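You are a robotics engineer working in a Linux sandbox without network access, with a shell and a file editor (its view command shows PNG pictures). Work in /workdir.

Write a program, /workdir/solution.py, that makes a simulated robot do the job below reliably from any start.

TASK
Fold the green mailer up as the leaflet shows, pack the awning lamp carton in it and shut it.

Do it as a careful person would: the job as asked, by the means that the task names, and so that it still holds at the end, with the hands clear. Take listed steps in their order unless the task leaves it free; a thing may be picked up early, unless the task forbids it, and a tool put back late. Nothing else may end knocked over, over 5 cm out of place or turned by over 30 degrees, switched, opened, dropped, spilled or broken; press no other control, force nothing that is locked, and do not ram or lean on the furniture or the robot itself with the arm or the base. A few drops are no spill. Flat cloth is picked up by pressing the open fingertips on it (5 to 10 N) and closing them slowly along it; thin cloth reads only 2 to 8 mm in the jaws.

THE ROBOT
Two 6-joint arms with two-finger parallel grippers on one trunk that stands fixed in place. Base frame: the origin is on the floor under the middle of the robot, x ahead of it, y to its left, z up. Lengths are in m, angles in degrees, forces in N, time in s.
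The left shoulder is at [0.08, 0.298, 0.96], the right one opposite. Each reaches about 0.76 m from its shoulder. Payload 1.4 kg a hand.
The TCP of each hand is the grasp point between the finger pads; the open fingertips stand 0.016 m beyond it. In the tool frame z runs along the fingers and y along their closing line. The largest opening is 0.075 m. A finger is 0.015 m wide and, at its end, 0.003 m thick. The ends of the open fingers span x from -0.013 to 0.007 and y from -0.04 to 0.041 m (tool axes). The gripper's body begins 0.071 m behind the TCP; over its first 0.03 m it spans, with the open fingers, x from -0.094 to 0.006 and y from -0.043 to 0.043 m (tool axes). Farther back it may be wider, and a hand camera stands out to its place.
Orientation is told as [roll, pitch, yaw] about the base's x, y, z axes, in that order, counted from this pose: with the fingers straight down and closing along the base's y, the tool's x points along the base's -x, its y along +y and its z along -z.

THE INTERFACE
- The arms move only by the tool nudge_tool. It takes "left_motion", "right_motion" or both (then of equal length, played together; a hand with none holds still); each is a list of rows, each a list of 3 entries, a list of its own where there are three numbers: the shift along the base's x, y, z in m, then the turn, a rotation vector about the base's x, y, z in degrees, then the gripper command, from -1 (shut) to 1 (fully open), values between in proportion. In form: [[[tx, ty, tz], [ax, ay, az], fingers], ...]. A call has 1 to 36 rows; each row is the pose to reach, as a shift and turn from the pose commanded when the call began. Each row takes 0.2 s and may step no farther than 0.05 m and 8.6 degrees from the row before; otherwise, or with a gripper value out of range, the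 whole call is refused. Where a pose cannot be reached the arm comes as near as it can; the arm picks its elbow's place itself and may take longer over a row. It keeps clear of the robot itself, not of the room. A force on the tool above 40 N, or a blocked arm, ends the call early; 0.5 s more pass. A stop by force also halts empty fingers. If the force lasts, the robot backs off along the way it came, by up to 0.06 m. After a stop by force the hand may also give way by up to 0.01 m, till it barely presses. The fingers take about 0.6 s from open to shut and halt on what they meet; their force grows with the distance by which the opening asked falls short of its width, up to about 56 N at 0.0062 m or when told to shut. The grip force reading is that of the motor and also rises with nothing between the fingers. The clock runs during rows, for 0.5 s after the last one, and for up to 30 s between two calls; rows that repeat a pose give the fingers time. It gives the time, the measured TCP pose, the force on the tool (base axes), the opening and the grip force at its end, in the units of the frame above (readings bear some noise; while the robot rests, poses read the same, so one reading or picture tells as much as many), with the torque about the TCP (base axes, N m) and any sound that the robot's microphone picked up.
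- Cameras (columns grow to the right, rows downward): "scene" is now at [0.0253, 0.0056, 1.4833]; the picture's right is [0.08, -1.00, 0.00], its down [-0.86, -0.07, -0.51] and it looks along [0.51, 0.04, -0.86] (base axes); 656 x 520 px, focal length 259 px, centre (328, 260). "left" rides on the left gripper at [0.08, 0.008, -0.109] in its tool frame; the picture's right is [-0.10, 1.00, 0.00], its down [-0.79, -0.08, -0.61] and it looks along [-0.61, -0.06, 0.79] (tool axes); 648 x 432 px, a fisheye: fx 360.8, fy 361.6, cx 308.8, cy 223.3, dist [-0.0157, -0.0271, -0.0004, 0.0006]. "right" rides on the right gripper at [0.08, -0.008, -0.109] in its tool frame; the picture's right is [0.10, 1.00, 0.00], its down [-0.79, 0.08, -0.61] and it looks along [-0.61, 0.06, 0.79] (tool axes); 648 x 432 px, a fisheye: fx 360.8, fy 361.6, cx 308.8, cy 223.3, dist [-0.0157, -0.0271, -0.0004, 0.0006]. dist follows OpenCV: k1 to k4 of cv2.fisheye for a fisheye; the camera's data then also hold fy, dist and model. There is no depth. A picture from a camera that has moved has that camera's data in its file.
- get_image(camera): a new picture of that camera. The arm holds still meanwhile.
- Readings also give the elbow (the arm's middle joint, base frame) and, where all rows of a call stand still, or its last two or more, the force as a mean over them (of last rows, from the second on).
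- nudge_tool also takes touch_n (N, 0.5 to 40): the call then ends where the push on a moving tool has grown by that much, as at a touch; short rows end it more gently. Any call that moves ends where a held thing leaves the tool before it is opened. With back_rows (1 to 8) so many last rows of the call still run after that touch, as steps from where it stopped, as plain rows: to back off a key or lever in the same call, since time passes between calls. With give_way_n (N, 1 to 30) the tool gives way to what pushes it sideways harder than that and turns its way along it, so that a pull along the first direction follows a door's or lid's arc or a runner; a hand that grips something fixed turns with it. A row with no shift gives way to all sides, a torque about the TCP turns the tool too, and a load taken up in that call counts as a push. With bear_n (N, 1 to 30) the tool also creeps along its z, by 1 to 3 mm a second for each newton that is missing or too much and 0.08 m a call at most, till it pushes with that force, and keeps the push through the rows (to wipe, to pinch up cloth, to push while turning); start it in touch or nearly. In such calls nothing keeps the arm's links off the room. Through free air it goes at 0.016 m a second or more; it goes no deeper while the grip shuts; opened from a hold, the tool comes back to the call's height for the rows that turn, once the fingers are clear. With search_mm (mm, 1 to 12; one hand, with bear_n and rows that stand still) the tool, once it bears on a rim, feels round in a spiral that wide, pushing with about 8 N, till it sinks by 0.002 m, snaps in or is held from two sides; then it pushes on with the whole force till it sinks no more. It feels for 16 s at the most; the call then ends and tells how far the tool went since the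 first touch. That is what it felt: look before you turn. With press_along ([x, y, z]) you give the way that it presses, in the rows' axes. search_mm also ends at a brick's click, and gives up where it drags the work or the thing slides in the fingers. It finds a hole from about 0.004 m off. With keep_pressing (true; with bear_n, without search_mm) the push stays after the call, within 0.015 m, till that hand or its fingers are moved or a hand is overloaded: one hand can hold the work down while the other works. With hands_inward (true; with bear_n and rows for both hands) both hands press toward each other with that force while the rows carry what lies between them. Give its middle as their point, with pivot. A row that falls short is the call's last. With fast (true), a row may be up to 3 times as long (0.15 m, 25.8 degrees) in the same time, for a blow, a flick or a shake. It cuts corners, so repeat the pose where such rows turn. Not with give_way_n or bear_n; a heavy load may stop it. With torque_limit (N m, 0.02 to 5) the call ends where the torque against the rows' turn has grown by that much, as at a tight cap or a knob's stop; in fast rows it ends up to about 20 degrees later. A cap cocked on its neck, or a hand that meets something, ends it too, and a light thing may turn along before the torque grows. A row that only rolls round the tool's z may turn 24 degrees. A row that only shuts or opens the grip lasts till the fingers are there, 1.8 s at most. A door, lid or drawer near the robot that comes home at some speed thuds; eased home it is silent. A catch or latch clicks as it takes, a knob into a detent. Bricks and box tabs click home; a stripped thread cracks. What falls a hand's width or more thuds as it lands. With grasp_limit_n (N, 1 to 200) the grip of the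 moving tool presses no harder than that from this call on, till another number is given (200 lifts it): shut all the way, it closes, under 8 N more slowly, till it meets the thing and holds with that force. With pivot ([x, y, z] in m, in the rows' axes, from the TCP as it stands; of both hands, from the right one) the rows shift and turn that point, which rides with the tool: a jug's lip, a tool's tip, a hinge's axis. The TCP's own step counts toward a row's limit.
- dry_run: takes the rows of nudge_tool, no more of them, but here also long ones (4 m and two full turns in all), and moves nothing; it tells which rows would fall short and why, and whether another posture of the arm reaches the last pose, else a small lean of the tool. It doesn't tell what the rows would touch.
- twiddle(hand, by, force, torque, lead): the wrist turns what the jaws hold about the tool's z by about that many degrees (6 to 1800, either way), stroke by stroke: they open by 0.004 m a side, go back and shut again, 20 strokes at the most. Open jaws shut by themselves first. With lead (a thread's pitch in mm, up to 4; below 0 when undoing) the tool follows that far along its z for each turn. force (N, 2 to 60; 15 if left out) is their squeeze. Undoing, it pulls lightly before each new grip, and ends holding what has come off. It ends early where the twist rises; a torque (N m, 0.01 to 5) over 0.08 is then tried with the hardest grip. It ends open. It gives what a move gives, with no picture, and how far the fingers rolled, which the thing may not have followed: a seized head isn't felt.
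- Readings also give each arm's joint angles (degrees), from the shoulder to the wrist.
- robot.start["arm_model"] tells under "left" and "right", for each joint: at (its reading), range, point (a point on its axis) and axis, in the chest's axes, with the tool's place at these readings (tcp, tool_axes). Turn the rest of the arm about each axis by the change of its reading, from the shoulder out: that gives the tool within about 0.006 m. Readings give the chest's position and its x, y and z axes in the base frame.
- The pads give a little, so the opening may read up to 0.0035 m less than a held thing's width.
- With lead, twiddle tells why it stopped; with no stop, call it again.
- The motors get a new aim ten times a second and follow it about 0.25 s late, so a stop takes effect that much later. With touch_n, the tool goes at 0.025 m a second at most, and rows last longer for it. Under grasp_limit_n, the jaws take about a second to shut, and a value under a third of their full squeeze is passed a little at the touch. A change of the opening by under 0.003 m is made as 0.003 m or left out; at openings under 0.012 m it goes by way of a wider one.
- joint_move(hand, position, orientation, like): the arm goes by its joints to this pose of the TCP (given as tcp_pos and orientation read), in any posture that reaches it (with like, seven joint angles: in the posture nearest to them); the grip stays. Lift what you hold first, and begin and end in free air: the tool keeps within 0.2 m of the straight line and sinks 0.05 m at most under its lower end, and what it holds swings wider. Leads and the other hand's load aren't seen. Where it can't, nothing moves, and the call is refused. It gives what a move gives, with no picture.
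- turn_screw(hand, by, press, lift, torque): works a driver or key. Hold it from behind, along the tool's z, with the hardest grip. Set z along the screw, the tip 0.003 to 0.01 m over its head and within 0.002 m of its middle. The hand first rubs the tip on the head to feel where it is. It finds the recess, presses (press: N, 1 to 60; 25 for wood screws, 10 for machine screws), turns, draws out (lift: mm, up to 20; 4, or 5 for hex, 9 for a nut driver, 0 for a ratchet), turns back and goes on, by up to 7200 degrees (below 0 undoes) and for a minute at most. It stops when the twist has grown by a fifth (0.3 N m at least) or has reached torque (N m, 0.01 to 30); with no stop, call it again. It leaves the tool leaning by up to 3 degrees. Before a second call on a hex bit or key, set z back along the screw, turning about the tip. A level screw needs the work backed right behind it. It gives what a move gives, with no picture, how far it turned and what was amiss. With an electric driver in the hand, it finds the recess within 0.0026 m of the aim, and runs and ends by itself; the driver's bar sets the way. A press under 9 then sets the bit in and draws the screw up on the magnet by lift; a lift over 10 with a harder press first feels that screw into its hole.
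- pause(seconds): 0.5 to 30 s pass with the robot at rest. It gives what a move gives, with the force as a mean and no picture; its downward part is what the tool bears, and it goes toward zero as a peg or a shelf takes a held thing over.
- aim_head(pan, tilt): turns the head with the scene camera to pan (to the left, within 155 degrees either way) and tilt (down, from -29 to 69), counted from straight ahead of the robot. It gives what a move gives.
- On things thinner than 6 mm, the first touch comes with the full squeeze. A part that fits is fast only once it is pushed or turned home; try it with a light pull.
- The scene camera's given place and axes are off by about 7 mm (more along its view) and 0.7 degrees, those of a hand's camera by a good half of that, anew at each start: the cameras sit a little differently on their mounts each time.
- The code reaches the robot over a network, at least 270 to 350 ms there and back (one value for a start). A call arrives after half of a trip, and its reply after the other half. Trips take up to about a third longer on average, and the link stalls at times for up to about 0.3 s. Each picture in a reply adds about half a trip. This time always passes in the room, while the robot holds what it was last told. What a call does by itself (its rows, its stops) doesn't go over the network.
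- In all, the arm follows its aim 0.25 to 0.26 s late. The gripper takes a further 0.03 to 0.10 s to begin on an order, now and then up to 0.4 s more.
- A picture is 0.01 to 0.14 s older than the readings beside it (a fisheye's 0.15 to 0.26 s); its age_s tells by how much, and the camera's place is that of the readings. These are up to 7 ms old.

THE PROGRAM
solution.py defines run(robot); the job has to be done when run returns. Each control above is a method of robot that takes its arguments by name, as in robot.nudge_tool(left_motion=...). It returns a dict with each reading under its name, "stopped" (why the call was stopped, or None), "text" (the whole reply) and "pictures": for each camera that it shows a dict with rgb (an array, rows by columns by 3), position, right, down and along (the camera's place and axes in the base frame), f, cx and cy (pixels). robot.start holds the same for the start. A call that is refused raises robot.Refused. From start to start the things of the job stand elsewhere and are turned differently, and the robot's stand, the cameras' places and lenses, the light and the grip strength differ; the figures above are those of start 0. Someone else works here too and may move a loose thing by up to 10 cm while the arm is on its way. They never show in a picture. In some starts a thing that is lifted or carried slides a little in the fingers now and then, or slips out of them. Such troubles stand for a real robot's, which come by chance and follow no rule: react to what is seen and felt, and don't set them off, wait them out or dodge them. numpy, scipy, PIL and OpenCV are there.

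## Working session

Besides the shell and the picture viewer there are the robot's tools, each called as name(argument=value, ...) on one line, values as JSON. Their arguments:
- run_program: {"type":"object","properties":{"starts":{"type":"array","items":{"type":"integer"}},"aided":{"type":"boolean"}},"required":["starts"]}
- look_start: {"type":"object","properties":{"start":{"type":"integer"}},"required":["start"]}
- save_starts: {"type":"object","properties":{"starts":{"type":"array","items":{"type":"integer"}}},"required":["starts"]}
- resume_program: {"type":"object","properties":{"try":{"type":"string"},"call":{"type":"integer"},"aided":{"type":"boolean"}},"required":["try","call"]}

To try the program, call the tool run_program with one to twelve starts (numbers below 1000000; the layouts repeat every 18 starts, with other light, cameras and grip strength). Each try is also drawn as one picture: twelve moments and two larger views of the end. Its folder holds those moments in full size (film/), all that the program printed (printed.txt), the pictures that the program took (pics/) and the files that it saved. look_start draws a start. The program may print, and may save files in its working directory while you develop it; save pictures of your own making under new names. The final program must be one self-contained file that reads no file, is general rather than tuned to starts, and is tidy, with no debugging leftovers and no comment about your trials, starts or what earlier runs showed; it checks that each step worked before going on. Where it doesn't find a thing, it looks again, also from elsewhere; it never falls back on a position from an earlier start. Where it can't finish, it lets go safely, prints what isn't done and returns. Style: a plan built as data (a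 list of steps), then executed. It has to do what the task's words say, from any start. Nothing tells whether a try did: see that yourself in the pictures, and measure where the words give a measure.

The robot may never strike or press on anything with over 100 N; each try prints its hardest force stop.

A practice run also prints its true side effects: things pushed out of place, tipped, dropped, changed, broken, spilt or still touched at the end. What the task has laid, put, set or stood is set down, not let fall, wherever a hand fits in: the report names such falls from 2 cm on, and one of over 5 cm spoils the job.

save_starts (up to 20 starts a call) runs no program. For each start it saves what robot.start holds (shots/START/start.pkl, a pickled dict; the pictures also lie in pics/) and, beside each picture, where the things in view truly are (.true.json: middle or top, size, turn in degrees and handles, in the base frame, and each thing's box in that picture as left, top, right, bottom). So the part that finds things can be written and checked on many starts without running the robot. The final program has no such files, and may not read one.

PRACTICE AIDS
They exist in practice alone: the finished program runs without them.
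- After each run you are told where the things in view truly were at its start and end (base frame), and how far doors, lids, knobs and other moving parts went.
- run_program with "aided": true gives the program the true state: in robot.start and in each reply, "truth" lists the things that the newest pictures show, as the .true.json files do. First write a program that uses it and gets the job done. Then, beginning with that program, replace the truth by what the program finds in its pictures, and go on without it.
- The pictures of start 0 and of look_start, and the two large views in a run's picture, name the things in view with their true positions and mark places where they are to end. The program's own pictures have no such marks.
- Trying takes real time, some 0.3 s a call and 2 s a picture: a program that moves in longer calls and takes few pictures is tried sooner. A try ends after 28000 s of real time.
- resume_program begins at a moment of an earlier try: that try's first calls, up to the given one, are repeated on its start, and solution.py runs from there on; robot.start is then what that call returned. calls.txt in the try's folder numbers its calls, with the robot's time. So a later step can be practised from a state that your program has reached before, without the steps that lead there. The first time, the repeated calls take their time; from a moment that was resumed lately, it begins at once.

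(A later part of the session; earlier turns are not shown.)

```bash
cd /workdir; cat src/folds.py
```

```text
# How stiff the creases are, in N m for each radian.
CREASE_STIFFNESS = {"front": 0.3, "back": 0.34, "lid": 0.28, "flap": 0.26, "ear": 0.058, "outer": 0.133, "wing": 0.12}


def rest_after(angle):
    """Where a crease springs back to."""
    return 0.59 * max(0, angle - 15)


def spring(name, angle, start):
    """The moment with which a crease resists when it is folded on from where it rested."""
    sense = np.sign(angle - start)
    bent = sense * angle - max(sense * start, 0.59 * (sense * angle - 15))
    return sense * CREASE_STIFFNESS[name.split()[-1]] * np.radians(bent + min(5, bent))


# Points on the shut fingers, from their tip. The profile gives z, the x of their back, and their half thickness.
FINGER_PROFILE = np.array([(-0.07, -0.094, 0.027), (-0.055, -0.075, 0.025), (-0.033, -0.045, 0.016), (-0.0111, -0.026, 0.0073),
                           (0.016, -0.0076, 0.0025)])
SHUT_FINGERS = np.array([(x, side * np.interp(z, *FINGER_PROFILE[:, [0, 2]].T), z - TIP) for z in np.linspace(-0.07, 0.016, 44)
                         for x in np.linspace(np.interp(z, *FINGER_PROFILE[:, :2].T), 0.006, 9) for side in (-1, 1)]
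                        + [(x, y, z - TIP) for x in np.linspace(-0.094, 0.006, 6) for y in (-0.043, 0.043) for z in (-0.071, -0.08, -0.09)])


def behind(names, angles, point, R, sense=1):
    """Where the tip of shut fingers is when they touch panels from outside, as near to a point of the first as can be."""
    placed = fold(angles)
    tip, normal = apply(placed[names[0]], point), sense * placed[names[0]][:3, 2]
    sunk = 0.0
    for name in names:
        points = apply(inverse(placed[name]), tip + SHUT_FINGERS @ R.T)
        sunk = max([sunk, *CARD / 2 + sense * (points[MAILER.beside(name, points) < 0, 2] - CARD / 2)])
    return tip - sunk * normal, normal


def fold_along(job, arm, at, stages, fine, most=2.8):
    """Follows a course in stages; `at` gives a loaded way and the direction in which it advances.
    Where the hand trails, the card is stiffer than thought, and it pushes harder."""
    gain = 1.0

    def scaled(x):
        w, onward = at(x)
        return w.but(push=w.push + (gain - 1) * (w.push @ onward) * onward)

    for a, b in zip(stages, stages[1:]):
        ways = list(map(scaled, steps(a, b, fine)))
        for _ in range(3):
            if not job.tries(arm, *ways, step=0.015):
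                return
            goal, onward = at(b)
            short, force = (goal.T - job.measured(arm))[:3, 3] @ onward, goal.push @ onward
            J = onward @ job.box[:3, :3].T @ jacobian(arm.side, arm.joints + arm.offset)[:3]
            missing = short / (J / JOINT_STIFFNESS @ J)
            trace('stage', round(b), 'short', round(short * 1e3), 'gain', round(gain, 2))
            gain = np.clip(gain + np.clip(missing, -2, 2) * force / (force ** 2 + 6), 0.8, most)
            if short < 0.008 or gain >= most:
                break
            ways = [job.now(arm).toward(scaled(b), 0.5), scaled(b)]


class Sweep:
    """The course of shut fingers that fold a panel from behind. They touch at `near`, or toward `far` while the table
    is in the way, and turn from the first of two postures to the last."""

    def __init__(self, job, names, near, far, start, to, postures):
        self.angle, self.names, self.near, self.far = dict(job.angle), names, vec(*near, 0), vec(*far, 0)
        self.start, self.to, self.postures = start, to, [pose(R) for R in postures]
        M = self.placed(start)[names[0]]
        outward = M[:3, :3] @ unit(self.far - self.near)
        self.flat = M[2, 2] > 0.8
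        self.aside = unit(outward * (1, 1, 0)) if self.flat else unit(0.6 * outward - M[:3, 2] * (1, 1, 0))

    def angles(self, angle):
        return {**self.angle, self.names[0]: angle}

    def placed(self, angle):
        return fold(self.angles(angle))

    def end(self, angle):
        return apply(self.placed(angle)[self.names[-1]], self.far)

    def at(self, angle, loaded=True):
        R = blend(self.postures[0], self.postures[-1], max(0, angle - self.start) / (self.to - self.start))[:3, :3]
        lowest = 0.005 + self.flat * (angle < 90) * 0.85 * (self.end(min(angle, 60)) - self.end(self.start))[2]
        for t in np.linspace(0, 1, 25):
            tip, normal = behind(self.names, self.angles(angle), self.near + t * (self.far - self.near), R)
            if tip[2] >= lowest:
                break
        on_edge = np.clip(normal @ R[:, 2] / -0.3, 0, 1)
        toward = unit(normal - 0.65 * on_edge * (normal @ R[:, 2]) * R[:, 2])
        pivot, axis = crease(self.names[0], self.angle)
        lever = max(np.cross(tip + on_edge * (self.end(angle) - tip) - pivot, toward) @ axis, 0.03)
        moment = spring(self.names[0], angle, self.angle[self.names[0]])
        return way(np.maximum(tip, (-1, -1, 0.004)), R, 0, push=loaded * toward * moment / lever)

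    def samples(self):
        return [(self.at(a), self.angles(a)) for a in np.linspace(self.to, self.start, 5)]

    def waiting(self, height=0.05):
        return self.at(self.start, False).but(shift=0.018 * self.aside + height * UP)

    def approach(self):
        under = self.at(self.start, False)
        if self.flat:
            return slip_under(under, self.aside)
        return [under.but(shift=a * self.aside + h * UP, pace=pace) for a, h, pace in ((0.018, 0.015, STEADY), (0.013, 0.003, GENTLE), (0, 0, 0.006))]

    def follow(self, job, arm, approach, wait=0):
        job.bend({self.names[0]: max(self.start, rest_after(self.to) * (1 + wait / 270))}, 7)
        job.go(arm, *approach, *map(self.at, steps(self.start, self.start + 20, 7)), step=0.015)
        trace('started')
        stages = [self.start + 20, *np.arange(self.to, min(self.start + 40, self.to - 1), -35)[::-1]]
        fold_along(job, arm, lambda a: (self.at(a), unit(self.at(a).push)), stages, 7)
        if wait:
            job.pause(wait)
        rest = rest_after(self.to) - 10
        free = self.at(rest, False)
        job.go(arm, *[self.at(a, False) for a in steps(self.to, rest, 25)], along(free, -0.03).but(shift=0.01 * UP),
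               along(free, -0.04).but(shift=0.06 * UP), step=0.02)


def sweep(job, arm, names, near, far, options, to):
    """Shut fingers get behind a panel and fold it; an option is one posture, or a first and a last."""

    def course(option):
        spots = [vec(*spot) * (MIRROR[arm.side], 1) for spot in (near, far)]
        return Sweep(job, [f"{arm.side} {name}" for name in names], *spots, job.angle[f"{arm.side} {names[0]}"], to, np.reshape(option, (-1, 3, 3)))

    def ways_of(c):
        return [*c.samples(), (c.waiting(0), {}), (c.waiting(), {})]

    option = first_with_room(job, arm, options, lambda o: ways_of(course(o)))
    arrive(job, arm, course(option).waiting(), course(option).names[0])
    seen = course(option)
    expect(seen.end(seen.start)[2] > 0.006, f"the {seen.names[-1]} lies flat")
    seen.follow(job, arm, seen.approach())


def slanted(R, slants):
    return [R @ ry(-np.radians(a)) for a in slants]


def fold_back_ear(job, arm):
    sweep(job, arm, ["back ear"], (0.147, 0.093), (0.1665, 0.093), slanted(leaning(arm.out, 40, -AWAY), range(0, 41, 4)), 170)


def fold_front_ear(job, arm):
    out = arm.out
    options = [(leaning(k * out - AWAY, lean, camera), leaning(out, lean, camera))
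               for lean in (20, 30) for k in (2.5, 1.2) for camera in (out - 0.5 * AWAY, out, out - AWAY)]
    sweep(job, arm, ["front ear"], (0.15, -0.095), (0.166, -0.095), options, 168)


def fold_outer_wall(job, arm):
    sweep(job, arm, ["outer", "top", "inner"], (0.158, -0.005), (0.238, -0.005), slanted(leaning(arm.out, 45, -AWAY), range(8, 41, 4)), 92)


def rock(job, arm, degrees=14):
    """Presses the raised lid down a little, so that the blank rocks on its back crease and the front comes off the table.
    Gives the ways back."""

    def at(option, sunk):
        spot, R = option
        return way(behind(["lid"], {**job.angle, "back": job.angle["back"] - sunk}, vec(*spot, CARD), R, -1)[0], R, 0)

    options = [((u * MIRROR[arm.side], v), leaning(toward, lean, toward)) for v in (0.17, 0.15) for u in (0.05, 0.03)
               for lean in (25, 35, 45) for toward in (unit(arm.out - AWAY), unit(0.5 * arm.out - AWAY))]
    option = first_with_room(job, arm, options, lambda o: [
        (at(o, sunk), {"back": job.angle["back"] - max(0, sunk)}) for sunk in (-25, 0, degrees)])
    arrive(job, arm, at(option, -25))
    job.go(arm, *[at(option, sunk) for sunk in steps(-25, degrees, 4)], step=0.008)
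    trace('rocked')
    return [at(option, sunk) for sunk in steps(degrees, -20, 4)]


def raise_front(job, arm, to=148):
    """While the other hand rocks the blank backward, the fingers get under the front wall; then the other hand
    presses the floor down, and they fold the wall over."""
    helper, s, flat = job.other(arm), MIRROR[arm.side], job.angle["front"] < 12
    start = 33 if flat else job.angle["front"]

    def course_of(u, lean, first, last):
        postures = [leaning(-AWAY, a, arm.out) @ ry(-np.radians(slant)) for a, slant in ((lean, first), (30, last))]
        return Sweep(job, ["front"], (s * u, -0.119), (s * u, -0.1285), start, to, postures)

    def entry(c):
        R = c.postures[0][:3, :3]
        tips = [behind(c.names, c.angles(20), c.far + d * AWAY, R)[0] for d in np.arange(0, 0.06, 0.001)]
        return way(min(tips, key=lambda tip: abs((tip + SHUT_FINGERS @ R.T)[:, 2].min() - 0.001)) + 0.009 * AWAY, R, 0)

    def rooms_of(option):
        c, press = option
        yield from (room(job, helper, press, c.placed(a), partner=c.at(to)) for a in (to, 110, 90, 75, 60))
        yield from (room(job, arm, w, fold(angles), partner=press) for w, angles in c.samples())
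        yield from (room(job, arm, entry(c).but(shift=-0.024 * AWAY + h * UP), partner=press) for h in (0.01, 0.05))

    course, press = best_of([(course_of(u, lean, *slants), holding(job, helper, vec(s * (u - 0.008), 0.026, 0), posture, 21, -0.15 * AWAY))
                             for lean in (29, 22, 15) for u in (0.03, 0.0) for slants in ((20, 42), (28, 50), (15, 35))
                             for posture in ((80, 30, 60), (90, 35, 90), (70, 35, 70), (90, 44, 90), (80, 25, 40))], rooms_of, 0.015)
    if flat:
        under = entry(course)
        arrive(job, arm, under.but(shift=-0.02 * AWAY + 0.07 * UP))
        job.go(arm, under.but(shift=-0.027 * AWAY + 0.045 * UP))
        back_up = rock(job, helper)
        job.go(arm, under.but(shift=-0.024 * AWAY + 0.012 * UP), under.but(shift=0.006 * UP, pace=0.008), under.but(shift=-0.001 * UP, pace=GENTLE),
               *[under.but(shift=-0.001 * UP, push=t * (2.5 * AWAY - 4 * UP)) for t in (0.3, 0.7, 1)], step=0.015)
        trace('under')
        job.go(helper, *back_up, step=0.008)
        job.put(MAILER_AT, job.box @ pose(p=((job.measured(arm) - under.T)[1, 3] + 0.009) * AWAY), 0.005)
        travel(job, helper, slack(press).but(shift=0.07 * UP))
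    else:
        arrive(job, arm, course.waiting())
        arrive(job, helper, slack(press).but(shift=0.07 * UP))
    bear_down(job, helper, press, 0.008)
    course.follow(job, arm, [job.now(arm).toward(course.at(start), t) for t in (0.3, 0.6, 1)] if flat else course.approach(), 30)
    let_go(job, helper)


def turn_back(job, arm, options, press, need):
    """Pinches a back ear and turns the back wall up by it, pressing the ear down on the floor with some force.
    An option is the wall's and the ear's last angle, and the fingers' slant from the ear's length toward the wall's top.
    Gives the ways by which the wall is let back to an angle."""
    name, start = arm.side + " back ear", job.angle

    def angles(t, option):
        return {**start, "back": (1 - t) * start["back"] + t * option[0], name: start[name] + min(1, 2 * t) * (option[1] - start[name])}

    def at(t, option, loaded=True):
        now, slant = angles(t, option), np.radians(option[2])
        M = fold(now)[name]
        R = M[:3, :3] @ aim(-np.cos(slant) * arm.out - np.sin(slant) * AWAY, np.sin(slant) * arm.out - np.cos(slant) * AWAY)
        w = way(apply(M, (EAR_U + 0.04) * arm.out + vec(0, HALF_V + 0.03, CARD / 2)) + 0.008 * R[:, 2], R, 0)
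        push = -loaded * min(1, 4 * t) * (0.25 + 0.75 * t ** 6) * min(press, 0.055 / give(job, arm, w, UP)) * UP
        moment = loaded * spring("back", now["back"], start["back"]) * (1 - (press > 0) * t ** 6)
        return w.but(push=push, twist=moment * RIGHT + np.cross(-0.05 * arm.out, push))

    option = first_with_room(job, arm, options, lambda o: [
        (along(at(0, o), -0.06).but(opening=0.04), {}), (at(0, o).but(opening=0.04), {}), (at(1, o), angles(1, o))], need)
    pinch(job, arm, lambda: at(0, option, False), "back", name)
    start = dict(job.angle)
    job.bend({"back": option[0], name: option[1]}, 2)
    path = [at(t, option) for t in steps(0, 1, 0.05)]
    job.go(arm, *path, path[-1], step=0.015)
    trace('stands', option)
    return lambda angle: [at(t, option, False) for t in steps(1, max(0, (angle - start["back"]) / (option[0] - start["back"])), 0.15)]


def raise_back(job, arm, wait):
    """Folds the back wall up as far as the hand can take it from where it rests."""
    name = arm.side + " back ear"
    wall, ear = job.angle["back"], job.angle[name]
    options = [(to, bent, slant) for to in (91, 84, 77, 70, 60, 50) for bent in (90, 72) for slant in range(56, -9, -8) if to > wall + 5]
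    ways_back = turn_back(job, arm, options, 0, 0.007)
    if wait:
        job.pause(wait)
    rest = rest_after(job.angle["back"]) * (1 + wait / 240)
    job.bend({"back": max(wall, rest - 3), name: ear}, 7)
    job.go(arm, *ways_back(rest), step=0.015)
    unpinch(job, arm)


def stand_back(job, arm):
    """Holds the back wall upright and the mailer down."""
    ear = min(job.angle[arm.side + " back ear"], 88)
    turn_back(job, arm, [(90, bent, slant) for bent in (ear, 80, 72) for slant in range(48, 23, -4)], 16, 0.008)
    arm.keep_holding()


def ease_back(job, arm, degrees=3.5):
    """Turns the held back wall a little off its stop, where its edges would be in the way of the side walls' tops."""
    point, axis = crease("back")
    on_stop, held, turned = arm.measured(), job.now(arm), 0.0
    pressed = np.cross(apply(held.T, TIP * UP) - point, held.push) @ axis
    held = held.but(twist=held.twist + (spring("back", 88, 40) - pressed - held.twist @ axis) * axis)
    for _ in range(3):
        held = held.carried(about(point, axis, turned - degrees))
        job.go(arm, held, held)
        turned = np.degrees(rotvec(on_stop[:3, :3] @ arm.measured()[:3, :3].T)) @ job.box[:3, :3] @ axis
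        trace('eased', round(turned, 1))
        if turned > degrees - 1:
            break
    arm.keep_holding()


# The course of a roll: all three creases together, the outer wall, the hand's lean, its push inward and down.
ROLL = np.array([(100, 30, 55, 0.3, 0), (140, 55, 55, 0.5, 0), (158, 72, 48, 1.2, 0.3), (178, 91, 30, 2.2, 0.8),
                 (205, 91, 18, 1, 1.8), (235, 91, 0, 0, 2), (270, 91, 0, 0, 2)])


def roll(job, arm):
    """One finger rolls the inner wall over the ears and down while the other raises the outer wall; then they squeeze the two."""
    names = outer, _, inner = [f"{arm.side} {n}" for n in ("outer", "top", "inner")]
    if job.angle[outer] > 75:
        return take_wall(job, arm)

    def course(turned):
        return [np.interp(turned, ROLL[:, 0], column) for column in ROLL.T[1:]]

    def angles(turned):
        rise, done = course(turned)[0], min(1, (turned - first.sum()) / max(20, 150 - first.sum()))
        return dict(zip(names, (1 - done) * first * turned / first.sum() + done * vec(rise, (turned - rise) / 2, (turned - rise) / 2)))

    def at(turned, slant, loaded=True):
        _, lean, inward, down = course(turned)
        R, placed = leaning(arm.out, lean, -AWAY) @ ry(-np.radians(slant)), fold(angles(turned))
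        tip = behind([inner], angles(turned), (INNER_U + 0.044) * arm.out - 0.012 * AWAY, R)[0]
        across = R[:, 1] * np.sign(R[:, 1] @ arm.out)
        to_wall = -apply(inverse(placed[outer]), tip)[2] / min(-1e-3, placed[outer][:3, 2] @ across)
        opening = np.interp(turned, (145, 165), (OPEN, min(OPEN, to_wall)))
        return way(tip, R, opening, -arm.out, push=-loaded * (inward * arm.out + down * UP))

    def beside_it(slant):
        return at(first.sum(), slant, False).but(shift=0.02 * arm.out)

    first = vec(*(job.angle[name] for name in names))
    slant = first_with_room(job, arm, range(6, 35, 4), lambda g: [(beside_it(g), {})] + [(at(a, g), angles(a)) for a in (140, 160, 200, 235, 270)])
    arrive(job, arm, beside_it(slant).but(shift=0.02 * arm.out + 0.03 * UP), outer, inner)
    first = vec(*(job.angle[name] for name in names))
    job.bend(dict(zip(names, np.maximum(first, (50, 20, 25)))), 15)
    job.go(arm, beside_it(slant), *[at(a, slant) for a in steps(first.sum(), 180, 7)], step=0.015, grip=20)
    trace('over')
    job.go(arm, *[at(a, slant) for a in steps(180, 225, 6)], step=0.015)
    trace('half')
    job.go(arm, *[at(a, slant) for a in steps(225, 270, 6)], *[at(270, slant).but(opening=0)] * 3, step=0.015)
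    trace('squeezed')
    home = at(270, slant, False).but(opening=0)
    for k in range(4):
        if 0.0105 < arm.opening < 0.035:
            job.go(arm, *[home.carried(about(apply(home.T, TIP * UP), AWAY, k * a)) for a in (0, 1, 2, 0, -2, -1, 0, 0)], grip=200)
            trace('hard')
    expect(0.004 < arm.opening < 0.015, f"the {inner} wall has not gone down")
    job.bend(dict(zip(names, (90, 80, 100))), 3)


def lock_wall(job, arm, clicks):
    """Rolls a side wall, and rocks it with a light grip till so many tabs have clicked into their slots. The hand keeps hold."""
    roll(job, arm)
    here = slack(job.now(arm))
    tip = apply(here.T, TIP * UP)
    for k in range(6):
        if job.clicks >= clicks:
            break
        if k in (2, 4):
            job.go(arm, here, here, here, grip=200)
        rocked = [here.carried(about(tip, AWAY, a * (1 + k / 5))) for a in (0, 0, 0, 2, 4, 2, 0, -2, -4, -2, 0)]
        job.go(arm, *[w.but(push=-2 * UP) for w in rocked], grip=4 + k % 2 * 3)
        trace('seat', k)
    job.go(arm, here, here, grip=200)
    expect(job.clicks >= clicks, f"the {arm.side} tabs have not clicked")
    job.fix({name: 90 for name in ("front", "back", *[f"{arm.side} {n}" for n in ("front ear", "back ear", "outer", "top", "inner")])})


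def press_top(job, arm):
    """Shut fingers press a doubled wall's top down."""
    options = [way(0.1035 * arm.out + vec(0, -0.01, 0.068), leaning(-AWAY, lean, -AWAY), 0) for lean in (10, 20, 30)]
    w = first_with_room(job, arm, options, lambda w: [(w.but(shift=0.02 * UP), {})])
    arrive(job, arm, w.but(shift=0.035 * UP))
    job.tries(arm, w.but(shift=0.012 * UP), w.but(pace=GENTLE), *[w.but(push=-f * UP) for f in (2, 5, 8, 11, 14, 17, 17, 17)])
    trace('pressed')
    job.go(arm, w, w.but(shift=0.04 * UP))
```

```bash
cd /workdir; cat src/plan.py src/hands.py
```

```text
def survey(job):
    """Finds the things with the head's camera, and learns the cameras' errors from a first look of each hand."""
    for arm in job.arms.values():
        park(job, arm)
    for pan, tilt in ((0, 58), (-25, 54), (25, 54), (0, 42), (0, 68)):
        job.note(job.robot.aim_head(pan=pan, tilt=tilt))
        view = job.view()
        mailer, seen = search(view, table_map(view, view.colours.evidence[MAILER]), MAILER, FLAT, job.box, 180)
        covered = silhouette(view, MAILER, carried(mailer, FLAT))
        if seen > 0.6 and view.colours.wood.mean() > 0.01:
            evidence = Table(view, covered).evidence(view, CARTON)
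            carton, seen = search(view, evidence, CARTON, CARTON_FACES, place_at(0.55, 0, 0) @ CARTON_LYING, 90)
        if seen > 0.6:
            break
    expect(seen > 0.6, "the mailer or the carton is not to be seen")
    covered += silhouette(view, CARTON, carried(carton, CARTON_FACES))
    job.table = Table(view, covered)
    job.put(MAILER_AT, mailer, 0.03)
    job.put(CARTON_AT, carton, 0.03)
    job.belief.absorb(view)
    job.recall()
    for arm in job.arms.values():
        stand_by(job, arm)
        job.look(arm)
    job.belief.set_camera(view)
    job.table = Table(view, covered)


# Where the hands work beside the blank, and where the table must bear it and the fingers.
HAND_SPOTS = np.array([(u, v, 0) for u, v in both_halves([(END_U, 0), (0.17, 0.093)])])
BORNE = np.array([(u, v, 0) for u, v in both_halves([(END_U + 0.012, 0), (0.05, -LID_V - 0.012)])])


def from_work(job, points):
    """How far points lie outside the room that the work needs, from where the blank is to where it is folded up."""
    points, places = points * (1, 1, 0) + TABLE * UP, [job.box, *job.places]
    passed = [blend(places[0], places[1], 0.5), *places]
    local = np.vstack([apply(inverse(T), points) for T in passed])
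    spots = np.vstack([apply(T, HAND_SPOTS) for T in job.places])
    return min(MAILER.clearance(FLAT, local).min() - 0.03, np.linalg.norm(points[:, None] - spots, axis=2).min() - 0.1)


def work_places(job, side):
    """For the arm of one side as the nearer one: how poor the best places for the work are; where the blank can lie flat;
    and where it is folded up once its lid is off the table."""
    table, s = job.table, MIRROR[side]
    raised = np.vstack([apply(M, MAILER.rings[name]) for name, M in fold({"back": 36}).items()])
    blank = np.vstack([MAILER.points[::3], HAND_SPOTS * 1.08])
    options = sorted((((x - 0.41) / 0.03) ** 2 + ((y - 0.17) / 0.04) ** 2 + (turn_by / 12) ** 2, x, -s * y, turn_by - 90)
                     for x in np.arange(0.41, 0.5, 0.01) for y in np.arange(0.09, 0.26, 0.01) for turn_by in range(-25, 26, 5))
    best = np.inf, None, None
    for cost, *where in options:
        if cost > best[0]:
            break
        T = place_at(*where)
        nearer = [T @ pose(p=-d * AWAY) for d in np.arange(0.04 if table.from_edge(apply(T, -0.1 * AWAY[None])) > 0.02 else 0, 0.116, 0.005)]
        flat = next((F for F in nearer if table.from_leaflet(apply(F, MAILER.rings["flap"])).min() > 0.008), nearer[-1])
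        lacking = vec(0.015 - min(table.from_others(apply(P, blank)) for P in (T, flat)), 0.015 - table.from_leaflet(apply(T, raised)).min(),
                      0.012 - table.from_edge(apply(T, BORNE)), 0.012 - table.from_edge(apply(flat, BORNE[[0, 3]])))
        cost += np.sum((np.maximum(lacking, 0) / 0.003) ** 2)
        if cost < best[0]:
            best = cost, flat, T
    return best[0] + ((best[2][1, 3] - job.box[1, 3]) / 0.15) ** 2, *best[1:]


class Step:
    """An action of one arm. A step with a goal is left out while that holds, and is checked by a look afterward."""

    def __init__(self, action, arm, *arguments, goal=None, tries=2):
        self.action, self.arm, self.arguments, self.goal, self.tries = action, arm, arguments, goal, tries


def make_plan(job):
    """The stages of the job, each with its steps. The near arm is the one on whose side the mailer is folded."""
    places = {side: work_places(job, side) for side in SIDES}
    near = job.arms[min(SIDES, key=lambda side: places[side][0])]
    far, s = job.other(near), MIRROR[near.side]
    job.places = flat, work = places[near.side][1:]
    packer = min((near, far), key=lambda arm: np.linalg.norm(arm_base(arm.side) - job.carton[:3, 3]) - 0.15 * (arm is far))
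    trace('plan', near.side, packer.side, round(places[near.side][0], 1), [(*T[:2, 3].round(3).tolist(), round(bearing(T))) for T in job.places])

    def bent(name, least):
        return lambda: job.angle[name] > least

    def lies_at(T, distance=0.025, degrees=6):
        return lambda: close_to(job.box, T, distance, degrees)

    def moved(arm, x, y, turn_by, press):
        T = place_at(x, -s * y, -90 - s * turn_by)
        return Step(move_box, arm, T, press, goal=lambda: lies_at(T)() and arm.holding)

    def started(side, name):
        return Step(pry, near, f"{side} {name}", goal=bent(f"{side} {name}", 7), tries=4)

    def locked(arm, clicks):
        return Step(lock_wall, arm, clicks, goal=lambda: arm.side + " inner" in job.belief.fixed)

    def back_ear(arm, u):
        return [started(arm.side, "back ear"), Step(stand_by, arm), Step(hold_blank, job.other(arm), u, 0.05),
                Step(fold_back_ear, arm, goal=bent(arm.side + " back ear", 72)), Step(stand_by, job.other(arm))]

    def front_ear(arm):
        return [front_held(job.other(arm)), Step(fold_front_ear, arm, goal=bent(arm.side + " front ear", 68)),
                Step(fold_outer_wall, arm, goal=bent(arm.side + " outer", 30)), Step(stand_by, arm)]

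    def front_held(arm):
        return Step(hold_front, arm, goal=lambda: arm.holding)

    cleared = Step(set_aside, packer, goal=lambda: from_work(job, apply(job.carton, CARTON_POINTS)) > 0, tries=4)
    laid_out = [cleared, Step(park, far), started(near.side, "back ear"), Step(drag, near, near.side + " back ear", flat, goal=lies_at(flat))]
    return [
        ("lay the blank out and start its side panels",
         [*laid_out, started(near.side, "inner"), started(far.side, "back ear"), started(far.side, "inner")]),
        ("crease the near back ear", back_ear(near, 0.03)),
        ("crease the far back ear", back_ear(far, 0.02)),
        ("raise the back wall",
         [Step(hold_blank, far, 0.05, -0.03), Step(raise_back, near, 0, goal=bent("back", 15)),
          Step(raise_back, near, 30, goal=bent("back", 31)), Step(let_go, far), Step(park, far)]),
        ("draw the blank to the work place",
         [cleared, started(near.side, "inner"), Step(drag, near, near.side + " inner", work, goal=lies_at(work, 0.02, 5))]),
        ("raise the front wall", [Step(raise_front, far, goal=bent("front", 68), tries=1), Step(stand_by, far)]),
        ("fold the far front ear in", [*front_ear(far), Step(release_front, near), Step(stand_by, near)]),
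        ("fold the near front ear in", front_ear(near)[:-1]),
        ("roll the far side wall in",
         [front_held(far), Step(stand_back, near), Step(set_front, far, tries=1), Step(ease_back, near, tries=1), locked(far, 2),
          Step(unpinch, near)]),
        ("roll the near side wall in",
         [Step(take_wall, far, goal=lambda: gripping(far)), locked(near, 4), Step(unpinch, near), Step(press_top, near), Step(stand_by, near)]),
        ("fold the near wing",
         [moved(far, 0.39, 0.17, 24, 3), Step(unpinch, far), Step(press_top, far), Step(hold_box, far, {"lid": 2, near.side + " wing": 120}),
          Step(fold_wing, near, goal=bent(near.side + " wing", 85)), Step(stand_by, far)]),
        ("fold the tuck flap and the far wing",
         [moved(near, 0.37, 0.14, -18, 11), Step(fold_flap, far, goal=bent("flap", 30)),
          Step(fold_wing, far, goal=bent(far.side + " wing", 85), tries=3), Step(stand_by, far), Step(unpinch, near), Step(stand_by, near)]),
        ("pack the carton", [Step(pack, packer, goal=lambda: not job.belief.carton_on_table, tries=5)]),
        ("shut the lid", [Step(close_lid, near, goal=bent("lid", 80), tries=1)]),
    ]


def do_step(job, step):
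    for job.attempt in range(step.tries):
        if step.goal and step.goal():
            return
        trace('==', step.action.__name__, step.arm.side[0], *[a for a in step.arguments if isinstance(a, str)])
        try:
            step.action(job, step.arm, *step.arguments)
            if not step.goal:
                return
        except Failed as failure:
            print(f"{step.action.__name__}: {failure}")
            withdraw(job, step.arm)
            job.belief.take_back()
        job.look(step.arm)
    expect(step.goal and step.goal(), f"{step.action.__name__} has not worked")


def recover(job):
    """Frees both hands and looks at the mailer anew."""
    for arm in job.arms.values():
        withdraw(job, arm)
    job.look()
    for arm in job.arms.values():
        try:
            stand_by(job, arm)
        except Failed:
            withdraw(job, arm)
    job.belief.question(name for name in CREASES if "top" not in name)
    job.look(*job.arms.values())


def do_stage(job, title, stage, rounds=3):
    """Tells whether a stage got done; after a failure it is begun again with free hands."""
    for _ in range(rounds):
        try:
            for step in stage:
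                do_step(job, step)
            return True
        except Failed as failure:
            print(f"{title}: {failure}")
            recover(job)
    return False


def run(robot):
    job = Job(robot)
    try:
        survey(job)
        plan = make_plan(job)
        while plan and do_stage(job, *plan[0]):
            plan.pop(0)
        print("Not done: " + "; ".join(title for title, _ in plan) if plan else "The mailer is folded, packed and shut.")
        for arm in job.arms.values():
            park(job, arm)
    except (Failed, robot.Refused) as failure:
        print(f"Given up: {failure}")
        for arm in job.arms.values():
            withdraw(job, arm)


def holding(job, arm, spot, posture, force, against=(0, 0, 0)):
    """Shut fingers that press on the floor, no harder than the joints bear.
    A posture is the wrist's bearing (from the robot's side outward), its lean, and the camera's bearing."""
    toward, camera = (np.sin(a) * arm.out - np.cos(a) * AWAY for a in np.radians((posture[0], posture[2])))
    w = way(spot + 0.004 * UP, leaning(toward, posture[1], camera), 0, push=vec(*against) - UP)
    strain = arm.strain(solve(arm.side, job.box @ w.T)[0], w.carried(job.box))
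    return w.but(push=w.push * min(force, 0.15 / np.abs(strain).max()))


def bear_down(job, arm, w, pace=0.025):
    """Lands and presses; the height at which the hand has come to rest tells how far to command it."""
    job.go(arm, slack(w).but(shift=0.016 * UP, pace=pace), slack(w).but(pace=GENTLE),
           *[w.but(push=f * w.push * UP) for f in (0.05, 0.15, 0.3, 0.45, 0.6)])
    for shares in ((0.7, 0.8, 0.9), (1,)):
        w = w.but(shift=(job.measured(arm) - w.T)[:3, 3] * UP)
        job.go(arm, *[w.but(push=f * w.push) for f in shares])
    arm.keep_holding()
    trace('holds')


def hold_down(job, arm, options, later):
    """Presses the floor down in the first of some ways that keeps clear of where the panels get to later."""
    w = first_with_room(job, arm, options, lambda w: [(w, later), (w, {}), (slack(w).but(shift=0.08 * UP), {})])
    arrive(job, arm, slack(w).but(shift=0.075 * UP))
    bear_down(job, arm, w)


def hold_blank(job, arm, u, v):
    postures = [(side, lean, side) for lean in (25, 35, 45) for side in (90, 70, 50, 30)]
    hold_down(job, arm, [holding(job, arm, u * arm.out + v * AWAY, posture, 14) for posture in postures], {})


def hold_box(job, arm, later):
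    postures = [(side, lean, side + camera) for lean in (28, 22) for side in (25, 50, 70) for camera in (-30, 0, 30)]
    hold_down(job, arm, [holding(job, arm, 0.015 * arm.out + v * AWAY, p, 16) for v in (-0.018, -0.01, -0.002) for p in postures], later)


def slip_under(under, aside):
    """Ways by which shut fingers come down beside a raised edge and slide under it along the table."""
    low = under.but(shift=-0.002 * UP)
    return [under.but(shift=0.018 * aside + 0.015 * UP, pace=STEADY), low.but(shift=0.015 * aside, pace=GENTLE),
            low.but(shift=0.015 * aside, push=-1.5 * UP), low.but(push=-UP - aside, pace=0.005)]


def pinch(job, arm, grasp, *creases, low=False):
    """Takes a panel between the jaws, where `grasp` tells; one that lies low is scooped up."""
    opening = 0.056 if low else 0.036
    around = grasp().but(opening=opening)
    aside = unit(-around.T[:3, 2] * (1, 1, 0)) if low else -around.T[:3, 2]
    arrive(job, arm, around.but(shift=0.03 * aside + 0.04 * UP if low else 0.07 * aside), *creases)
    around = grasp().but(opening=opening)
    if low:
        lowest = around.T[2, 3] + TIP * around.T[2, 2] - 0.03 * abs(around.T[2, 1]) - 0.007 * abs(around.T[2, 0])
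        around = around.but(shift=(0.002 - lowest) * UP)
        job.go(arm, *slip_under(around, aside))
    else:
        job.go(arm, along(around, -0.04), around, step=0.02)
    job.go(arm, *[around.but(opening=0)] * 3, grip=200)
    trace('pinched')
    expect(0.0005 < arm.opening < 0.015, "the jaws have missed the card")


def shift_to(job, arm, goal):
    """Draws the mailer to a place by what the hand has pinched."""
    for _ in range(3):
        if close_to(job.box, goal, 0.008, 2):
            break
        got_there = job.tries(arm, job.now(arm).carried(inverse(job.box) @ goal), step=0.02)
        job.put(MAILER_AT, goal if got_there else job.box, 0.012)
        expect(got_there and arm.opening > 0.0005, "the mailer has slipped from the jaws")
        job.look(arm)
        trace('dragged')


# Where a flat panel is started: a point on its crease, the way to its end, and its length.
STARTS = {**{f"{side} inner": (s * INNER_U * RIGHT, s * RIGHT, 0.061) for side, s in MIRROR.items()},
          **{f"{side} back ear": (vec(s * EAR_U, 0.093, 0), s * RIGHT, 0.0624) for side, s in MIRROR.items()}}


def pry(job, arm, name):
    """Starts a flat panel: one finger holds its root down, the other lifts its end by friction."""
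    root, out, length = STARTS[name]
    level = 3.0

    def at(z, lean, push=(0, 0, 0), opening=OPEN, inward=0.0, option=None):
        a = np.radians(slant if option is None else option)
        inner_tip = root + (length + 0.006 - OPEN + inward) * out + (z + 0.006 * np.sin(a)) * UP
        return way(inner_tip, leaning(out, lean, -AWAY) @ ry(-a), opening, -out, push=push)

    def tilted(leans, inward):
        return [at(CARD + 0.0025 * np.sin(np.radians(max(0, -a))), a, press, length, inward).but(opening=0) for a in leans]

    tilt, slant = first_with_room(job, arm, [(tilt, slant) for tilt in (38, 33) for slant in range(0, 41, 4)], lambda o: [
        (at(z, lean, -f * UP, option=o[1]), {}) for z, lean, f in ((0.06, level, 0), (0, level, 0), (0, level, 11), (0, -o[0], 11), (0.04, -o[0], 0))])
    arrive(job, arm, at(0.05, level), name)
    job.go(arm, at(0.022, level), step=0.02)
    expect(job.look(arm), "something has been moved")
    job.bend({name: 13}, 7)
    force = min(11, *(0.054 / give(job, arm, at(0, a), UP) for a in (level, -tilt)))
    press, grip = -force * UP, round(0.42 * force, 1)
    for _ in range(2):
        if job.tries(arm, at(0.009, level), *[at(CARD, level, t * press) for t in (0, 0.2, 0.45, 0.7, 1, 1)], step=0.0035):
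            break
    trace('landed')
    if job.attempt % 2:
        caught = job.tries(arm, *tilted([*np.arange(level, -2, -0.4), -2.8, -4], 0.003), grip=grip)
    else:
        job.go(arm, *[at(CARD, a, press, length - 0.003, 0.003) for a in (1.2, 1.2, 0.6, 0.6)], grip=200)
        caught = job.tries(arm, *tilted([0, -1.5, -4], 0.005), grip=grip)
    trace('caught', round(force, 1), tilt, slant)
    if caught and arm.opening > 0.6 * length:
        job.tries(arm, *tilted(np.linspace(-4, -tilt, 11), 0.004), grip=grip)
    trace('tilted')
    here = job.now(arm).but(opening=OPEN)
    here = here.but(shift=(OPEN - arm.opening + 0.004) / 2 * np.sign(here.T[:3, 1] @ out) * here.T[:3, 1])
    job.go(arm, here.but(push=0.5 * here.push * UP), *[slack(here).but(shift=h * UP) for h in (0.005, 0.04)], at(0.07, -10), grip=200)


def drag(job, arm, name, goal):
    """Scoops a started panel up and draws the blank to a place by it."""
    root, out, length = STARTS[name]
    before = job.angle[name]

    def at(angle, slant):
        M = fold({**job.angle, name: angle})[name]
        return way(apply(M, root + (length - 0.024) * out + CARD / 2 * UP), M[:3, :3] @ aim(-out, -AWAY) @ ry(-np.radians(slant)), 0.056)

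    expect(before > 5, f"the {name} lies flat")
    angle, slant = first_with_room(job, arm, [(angle, slant) for slant in range(0, 41, 5) for angle in (45, 52, 60)], lambda o: [
        (at(*o).but(shift=h * UP).carried(M), {}) for h in (0, 0.04) for M in (np.eye(4), inverse(job.box) @ goal)])
    pinch(job, arm, lambda: at(angle, slant), name, low=True)
    job.bend({name: angle - 5}, 10)
    shift_to(job, arm, goal)
    job.bend({name: max(before, rest_after(angle - 3))}, 7)
    here = slack(job.now(arm)).but(opening=0.05)
    job.go(arm, here, here.but(shift=0.025 * out + 0.015 * UP), here.but(shift=0.03 * out + 0.04 * UP))


def pinch_front(job, arm, angle):
    """Pinches the front wall and turns it to an angle."""

    def at(option, angle, opening=0.0):
        u, slant, camera = option[0], np.radians(option[1]), option[2] * arm.out
        M = fold({"front": angle})["front"]
        R = M[:3, :3] @ aim(np.cos(slant) * AWAY - np.sin(slant) * arm.out, camera)
        return way(apply(M, u * arm.out + vec(0, 0.023 - LID_V, CARD / 2)), R, opening)

    def rooms_of(o):
        yield from (room(job, arm, along(at(o, job.angle["front"], 0.036), d), fold(job.angle)) for d in (0, -0.07))
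        yield room(job, arm, at(o, angle).but(push=-5 * UP))

    option = best_of([(u, slant, camera) for slant in (32, 24, 40, 16) for u in (0.05, 0.035) for camera in (-1, 1)], rooms_of)
    pinch(job, arm, lambda: at(option, job.angle["front"]), "front")
    return at(option, angle)


def hold_front(job, arm):
    """Holds the front wall a little short of upright, and presses it on the table."""
    held = pinch_front(job, arm, 80)
    job.go(arm, *[held.but(push=-f * UP) for f in (0, 2, 4, 5)])
    arm.keep_holding()
    job.bend({"front": 81}, 1)
    trace('holds')


def release_front(job, arm):
    job.bend({"front": 83}, 4)
    unpinch(job, arm)


def set_front(job, arm):
    """Turns the held front wall upright, so that its ears lie on the floor, and lets it go."""
    held, across = job.now(arm), job.measured(arm)[:3, 1]
    short = 93 - np.degrees(np.arctan2(across[1], across[2])) % 180
    job.go(arm, *[held.carried(about(*crease("front"), a)) for a in steps(0, np.clip(short, 1, 20), 4)], step=0.01)
    trace('upright', round(short))
    job.bend({"front": 89}, 1)
    unpinch(job, arm)


def take_wall(job, arm):
    """Pinches a doubled side wall."""
    R = leaning(arm.out, 0, -AWAY) @ ry(-np.radians(20))
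    pinch(job, arm, lambda: way(0.104 * arm.out + vec(0, -0.012, 0.03), R, 0))


def move_box(job, arm, goal, press):
    """Draws the finished box to a place by the wall that the hand has, or else by its front wall, and holds it down there."""
    if not gripping(arm):
        job.go(arm, pinch_front(job, arm, 90))
    arm.holding = None
    job.go(arm, job.now(arm).but(push=-2 * UP))
    shift_to(job, arm, goal)
    job.go(arm, *[job.now(arm).but(push=-f * UP) for f in steps(2, press, 2)])
    arm.keep_holding()


def gripping(arm):
    return arm.asked == 0 and arm.opening > 0.0005
```

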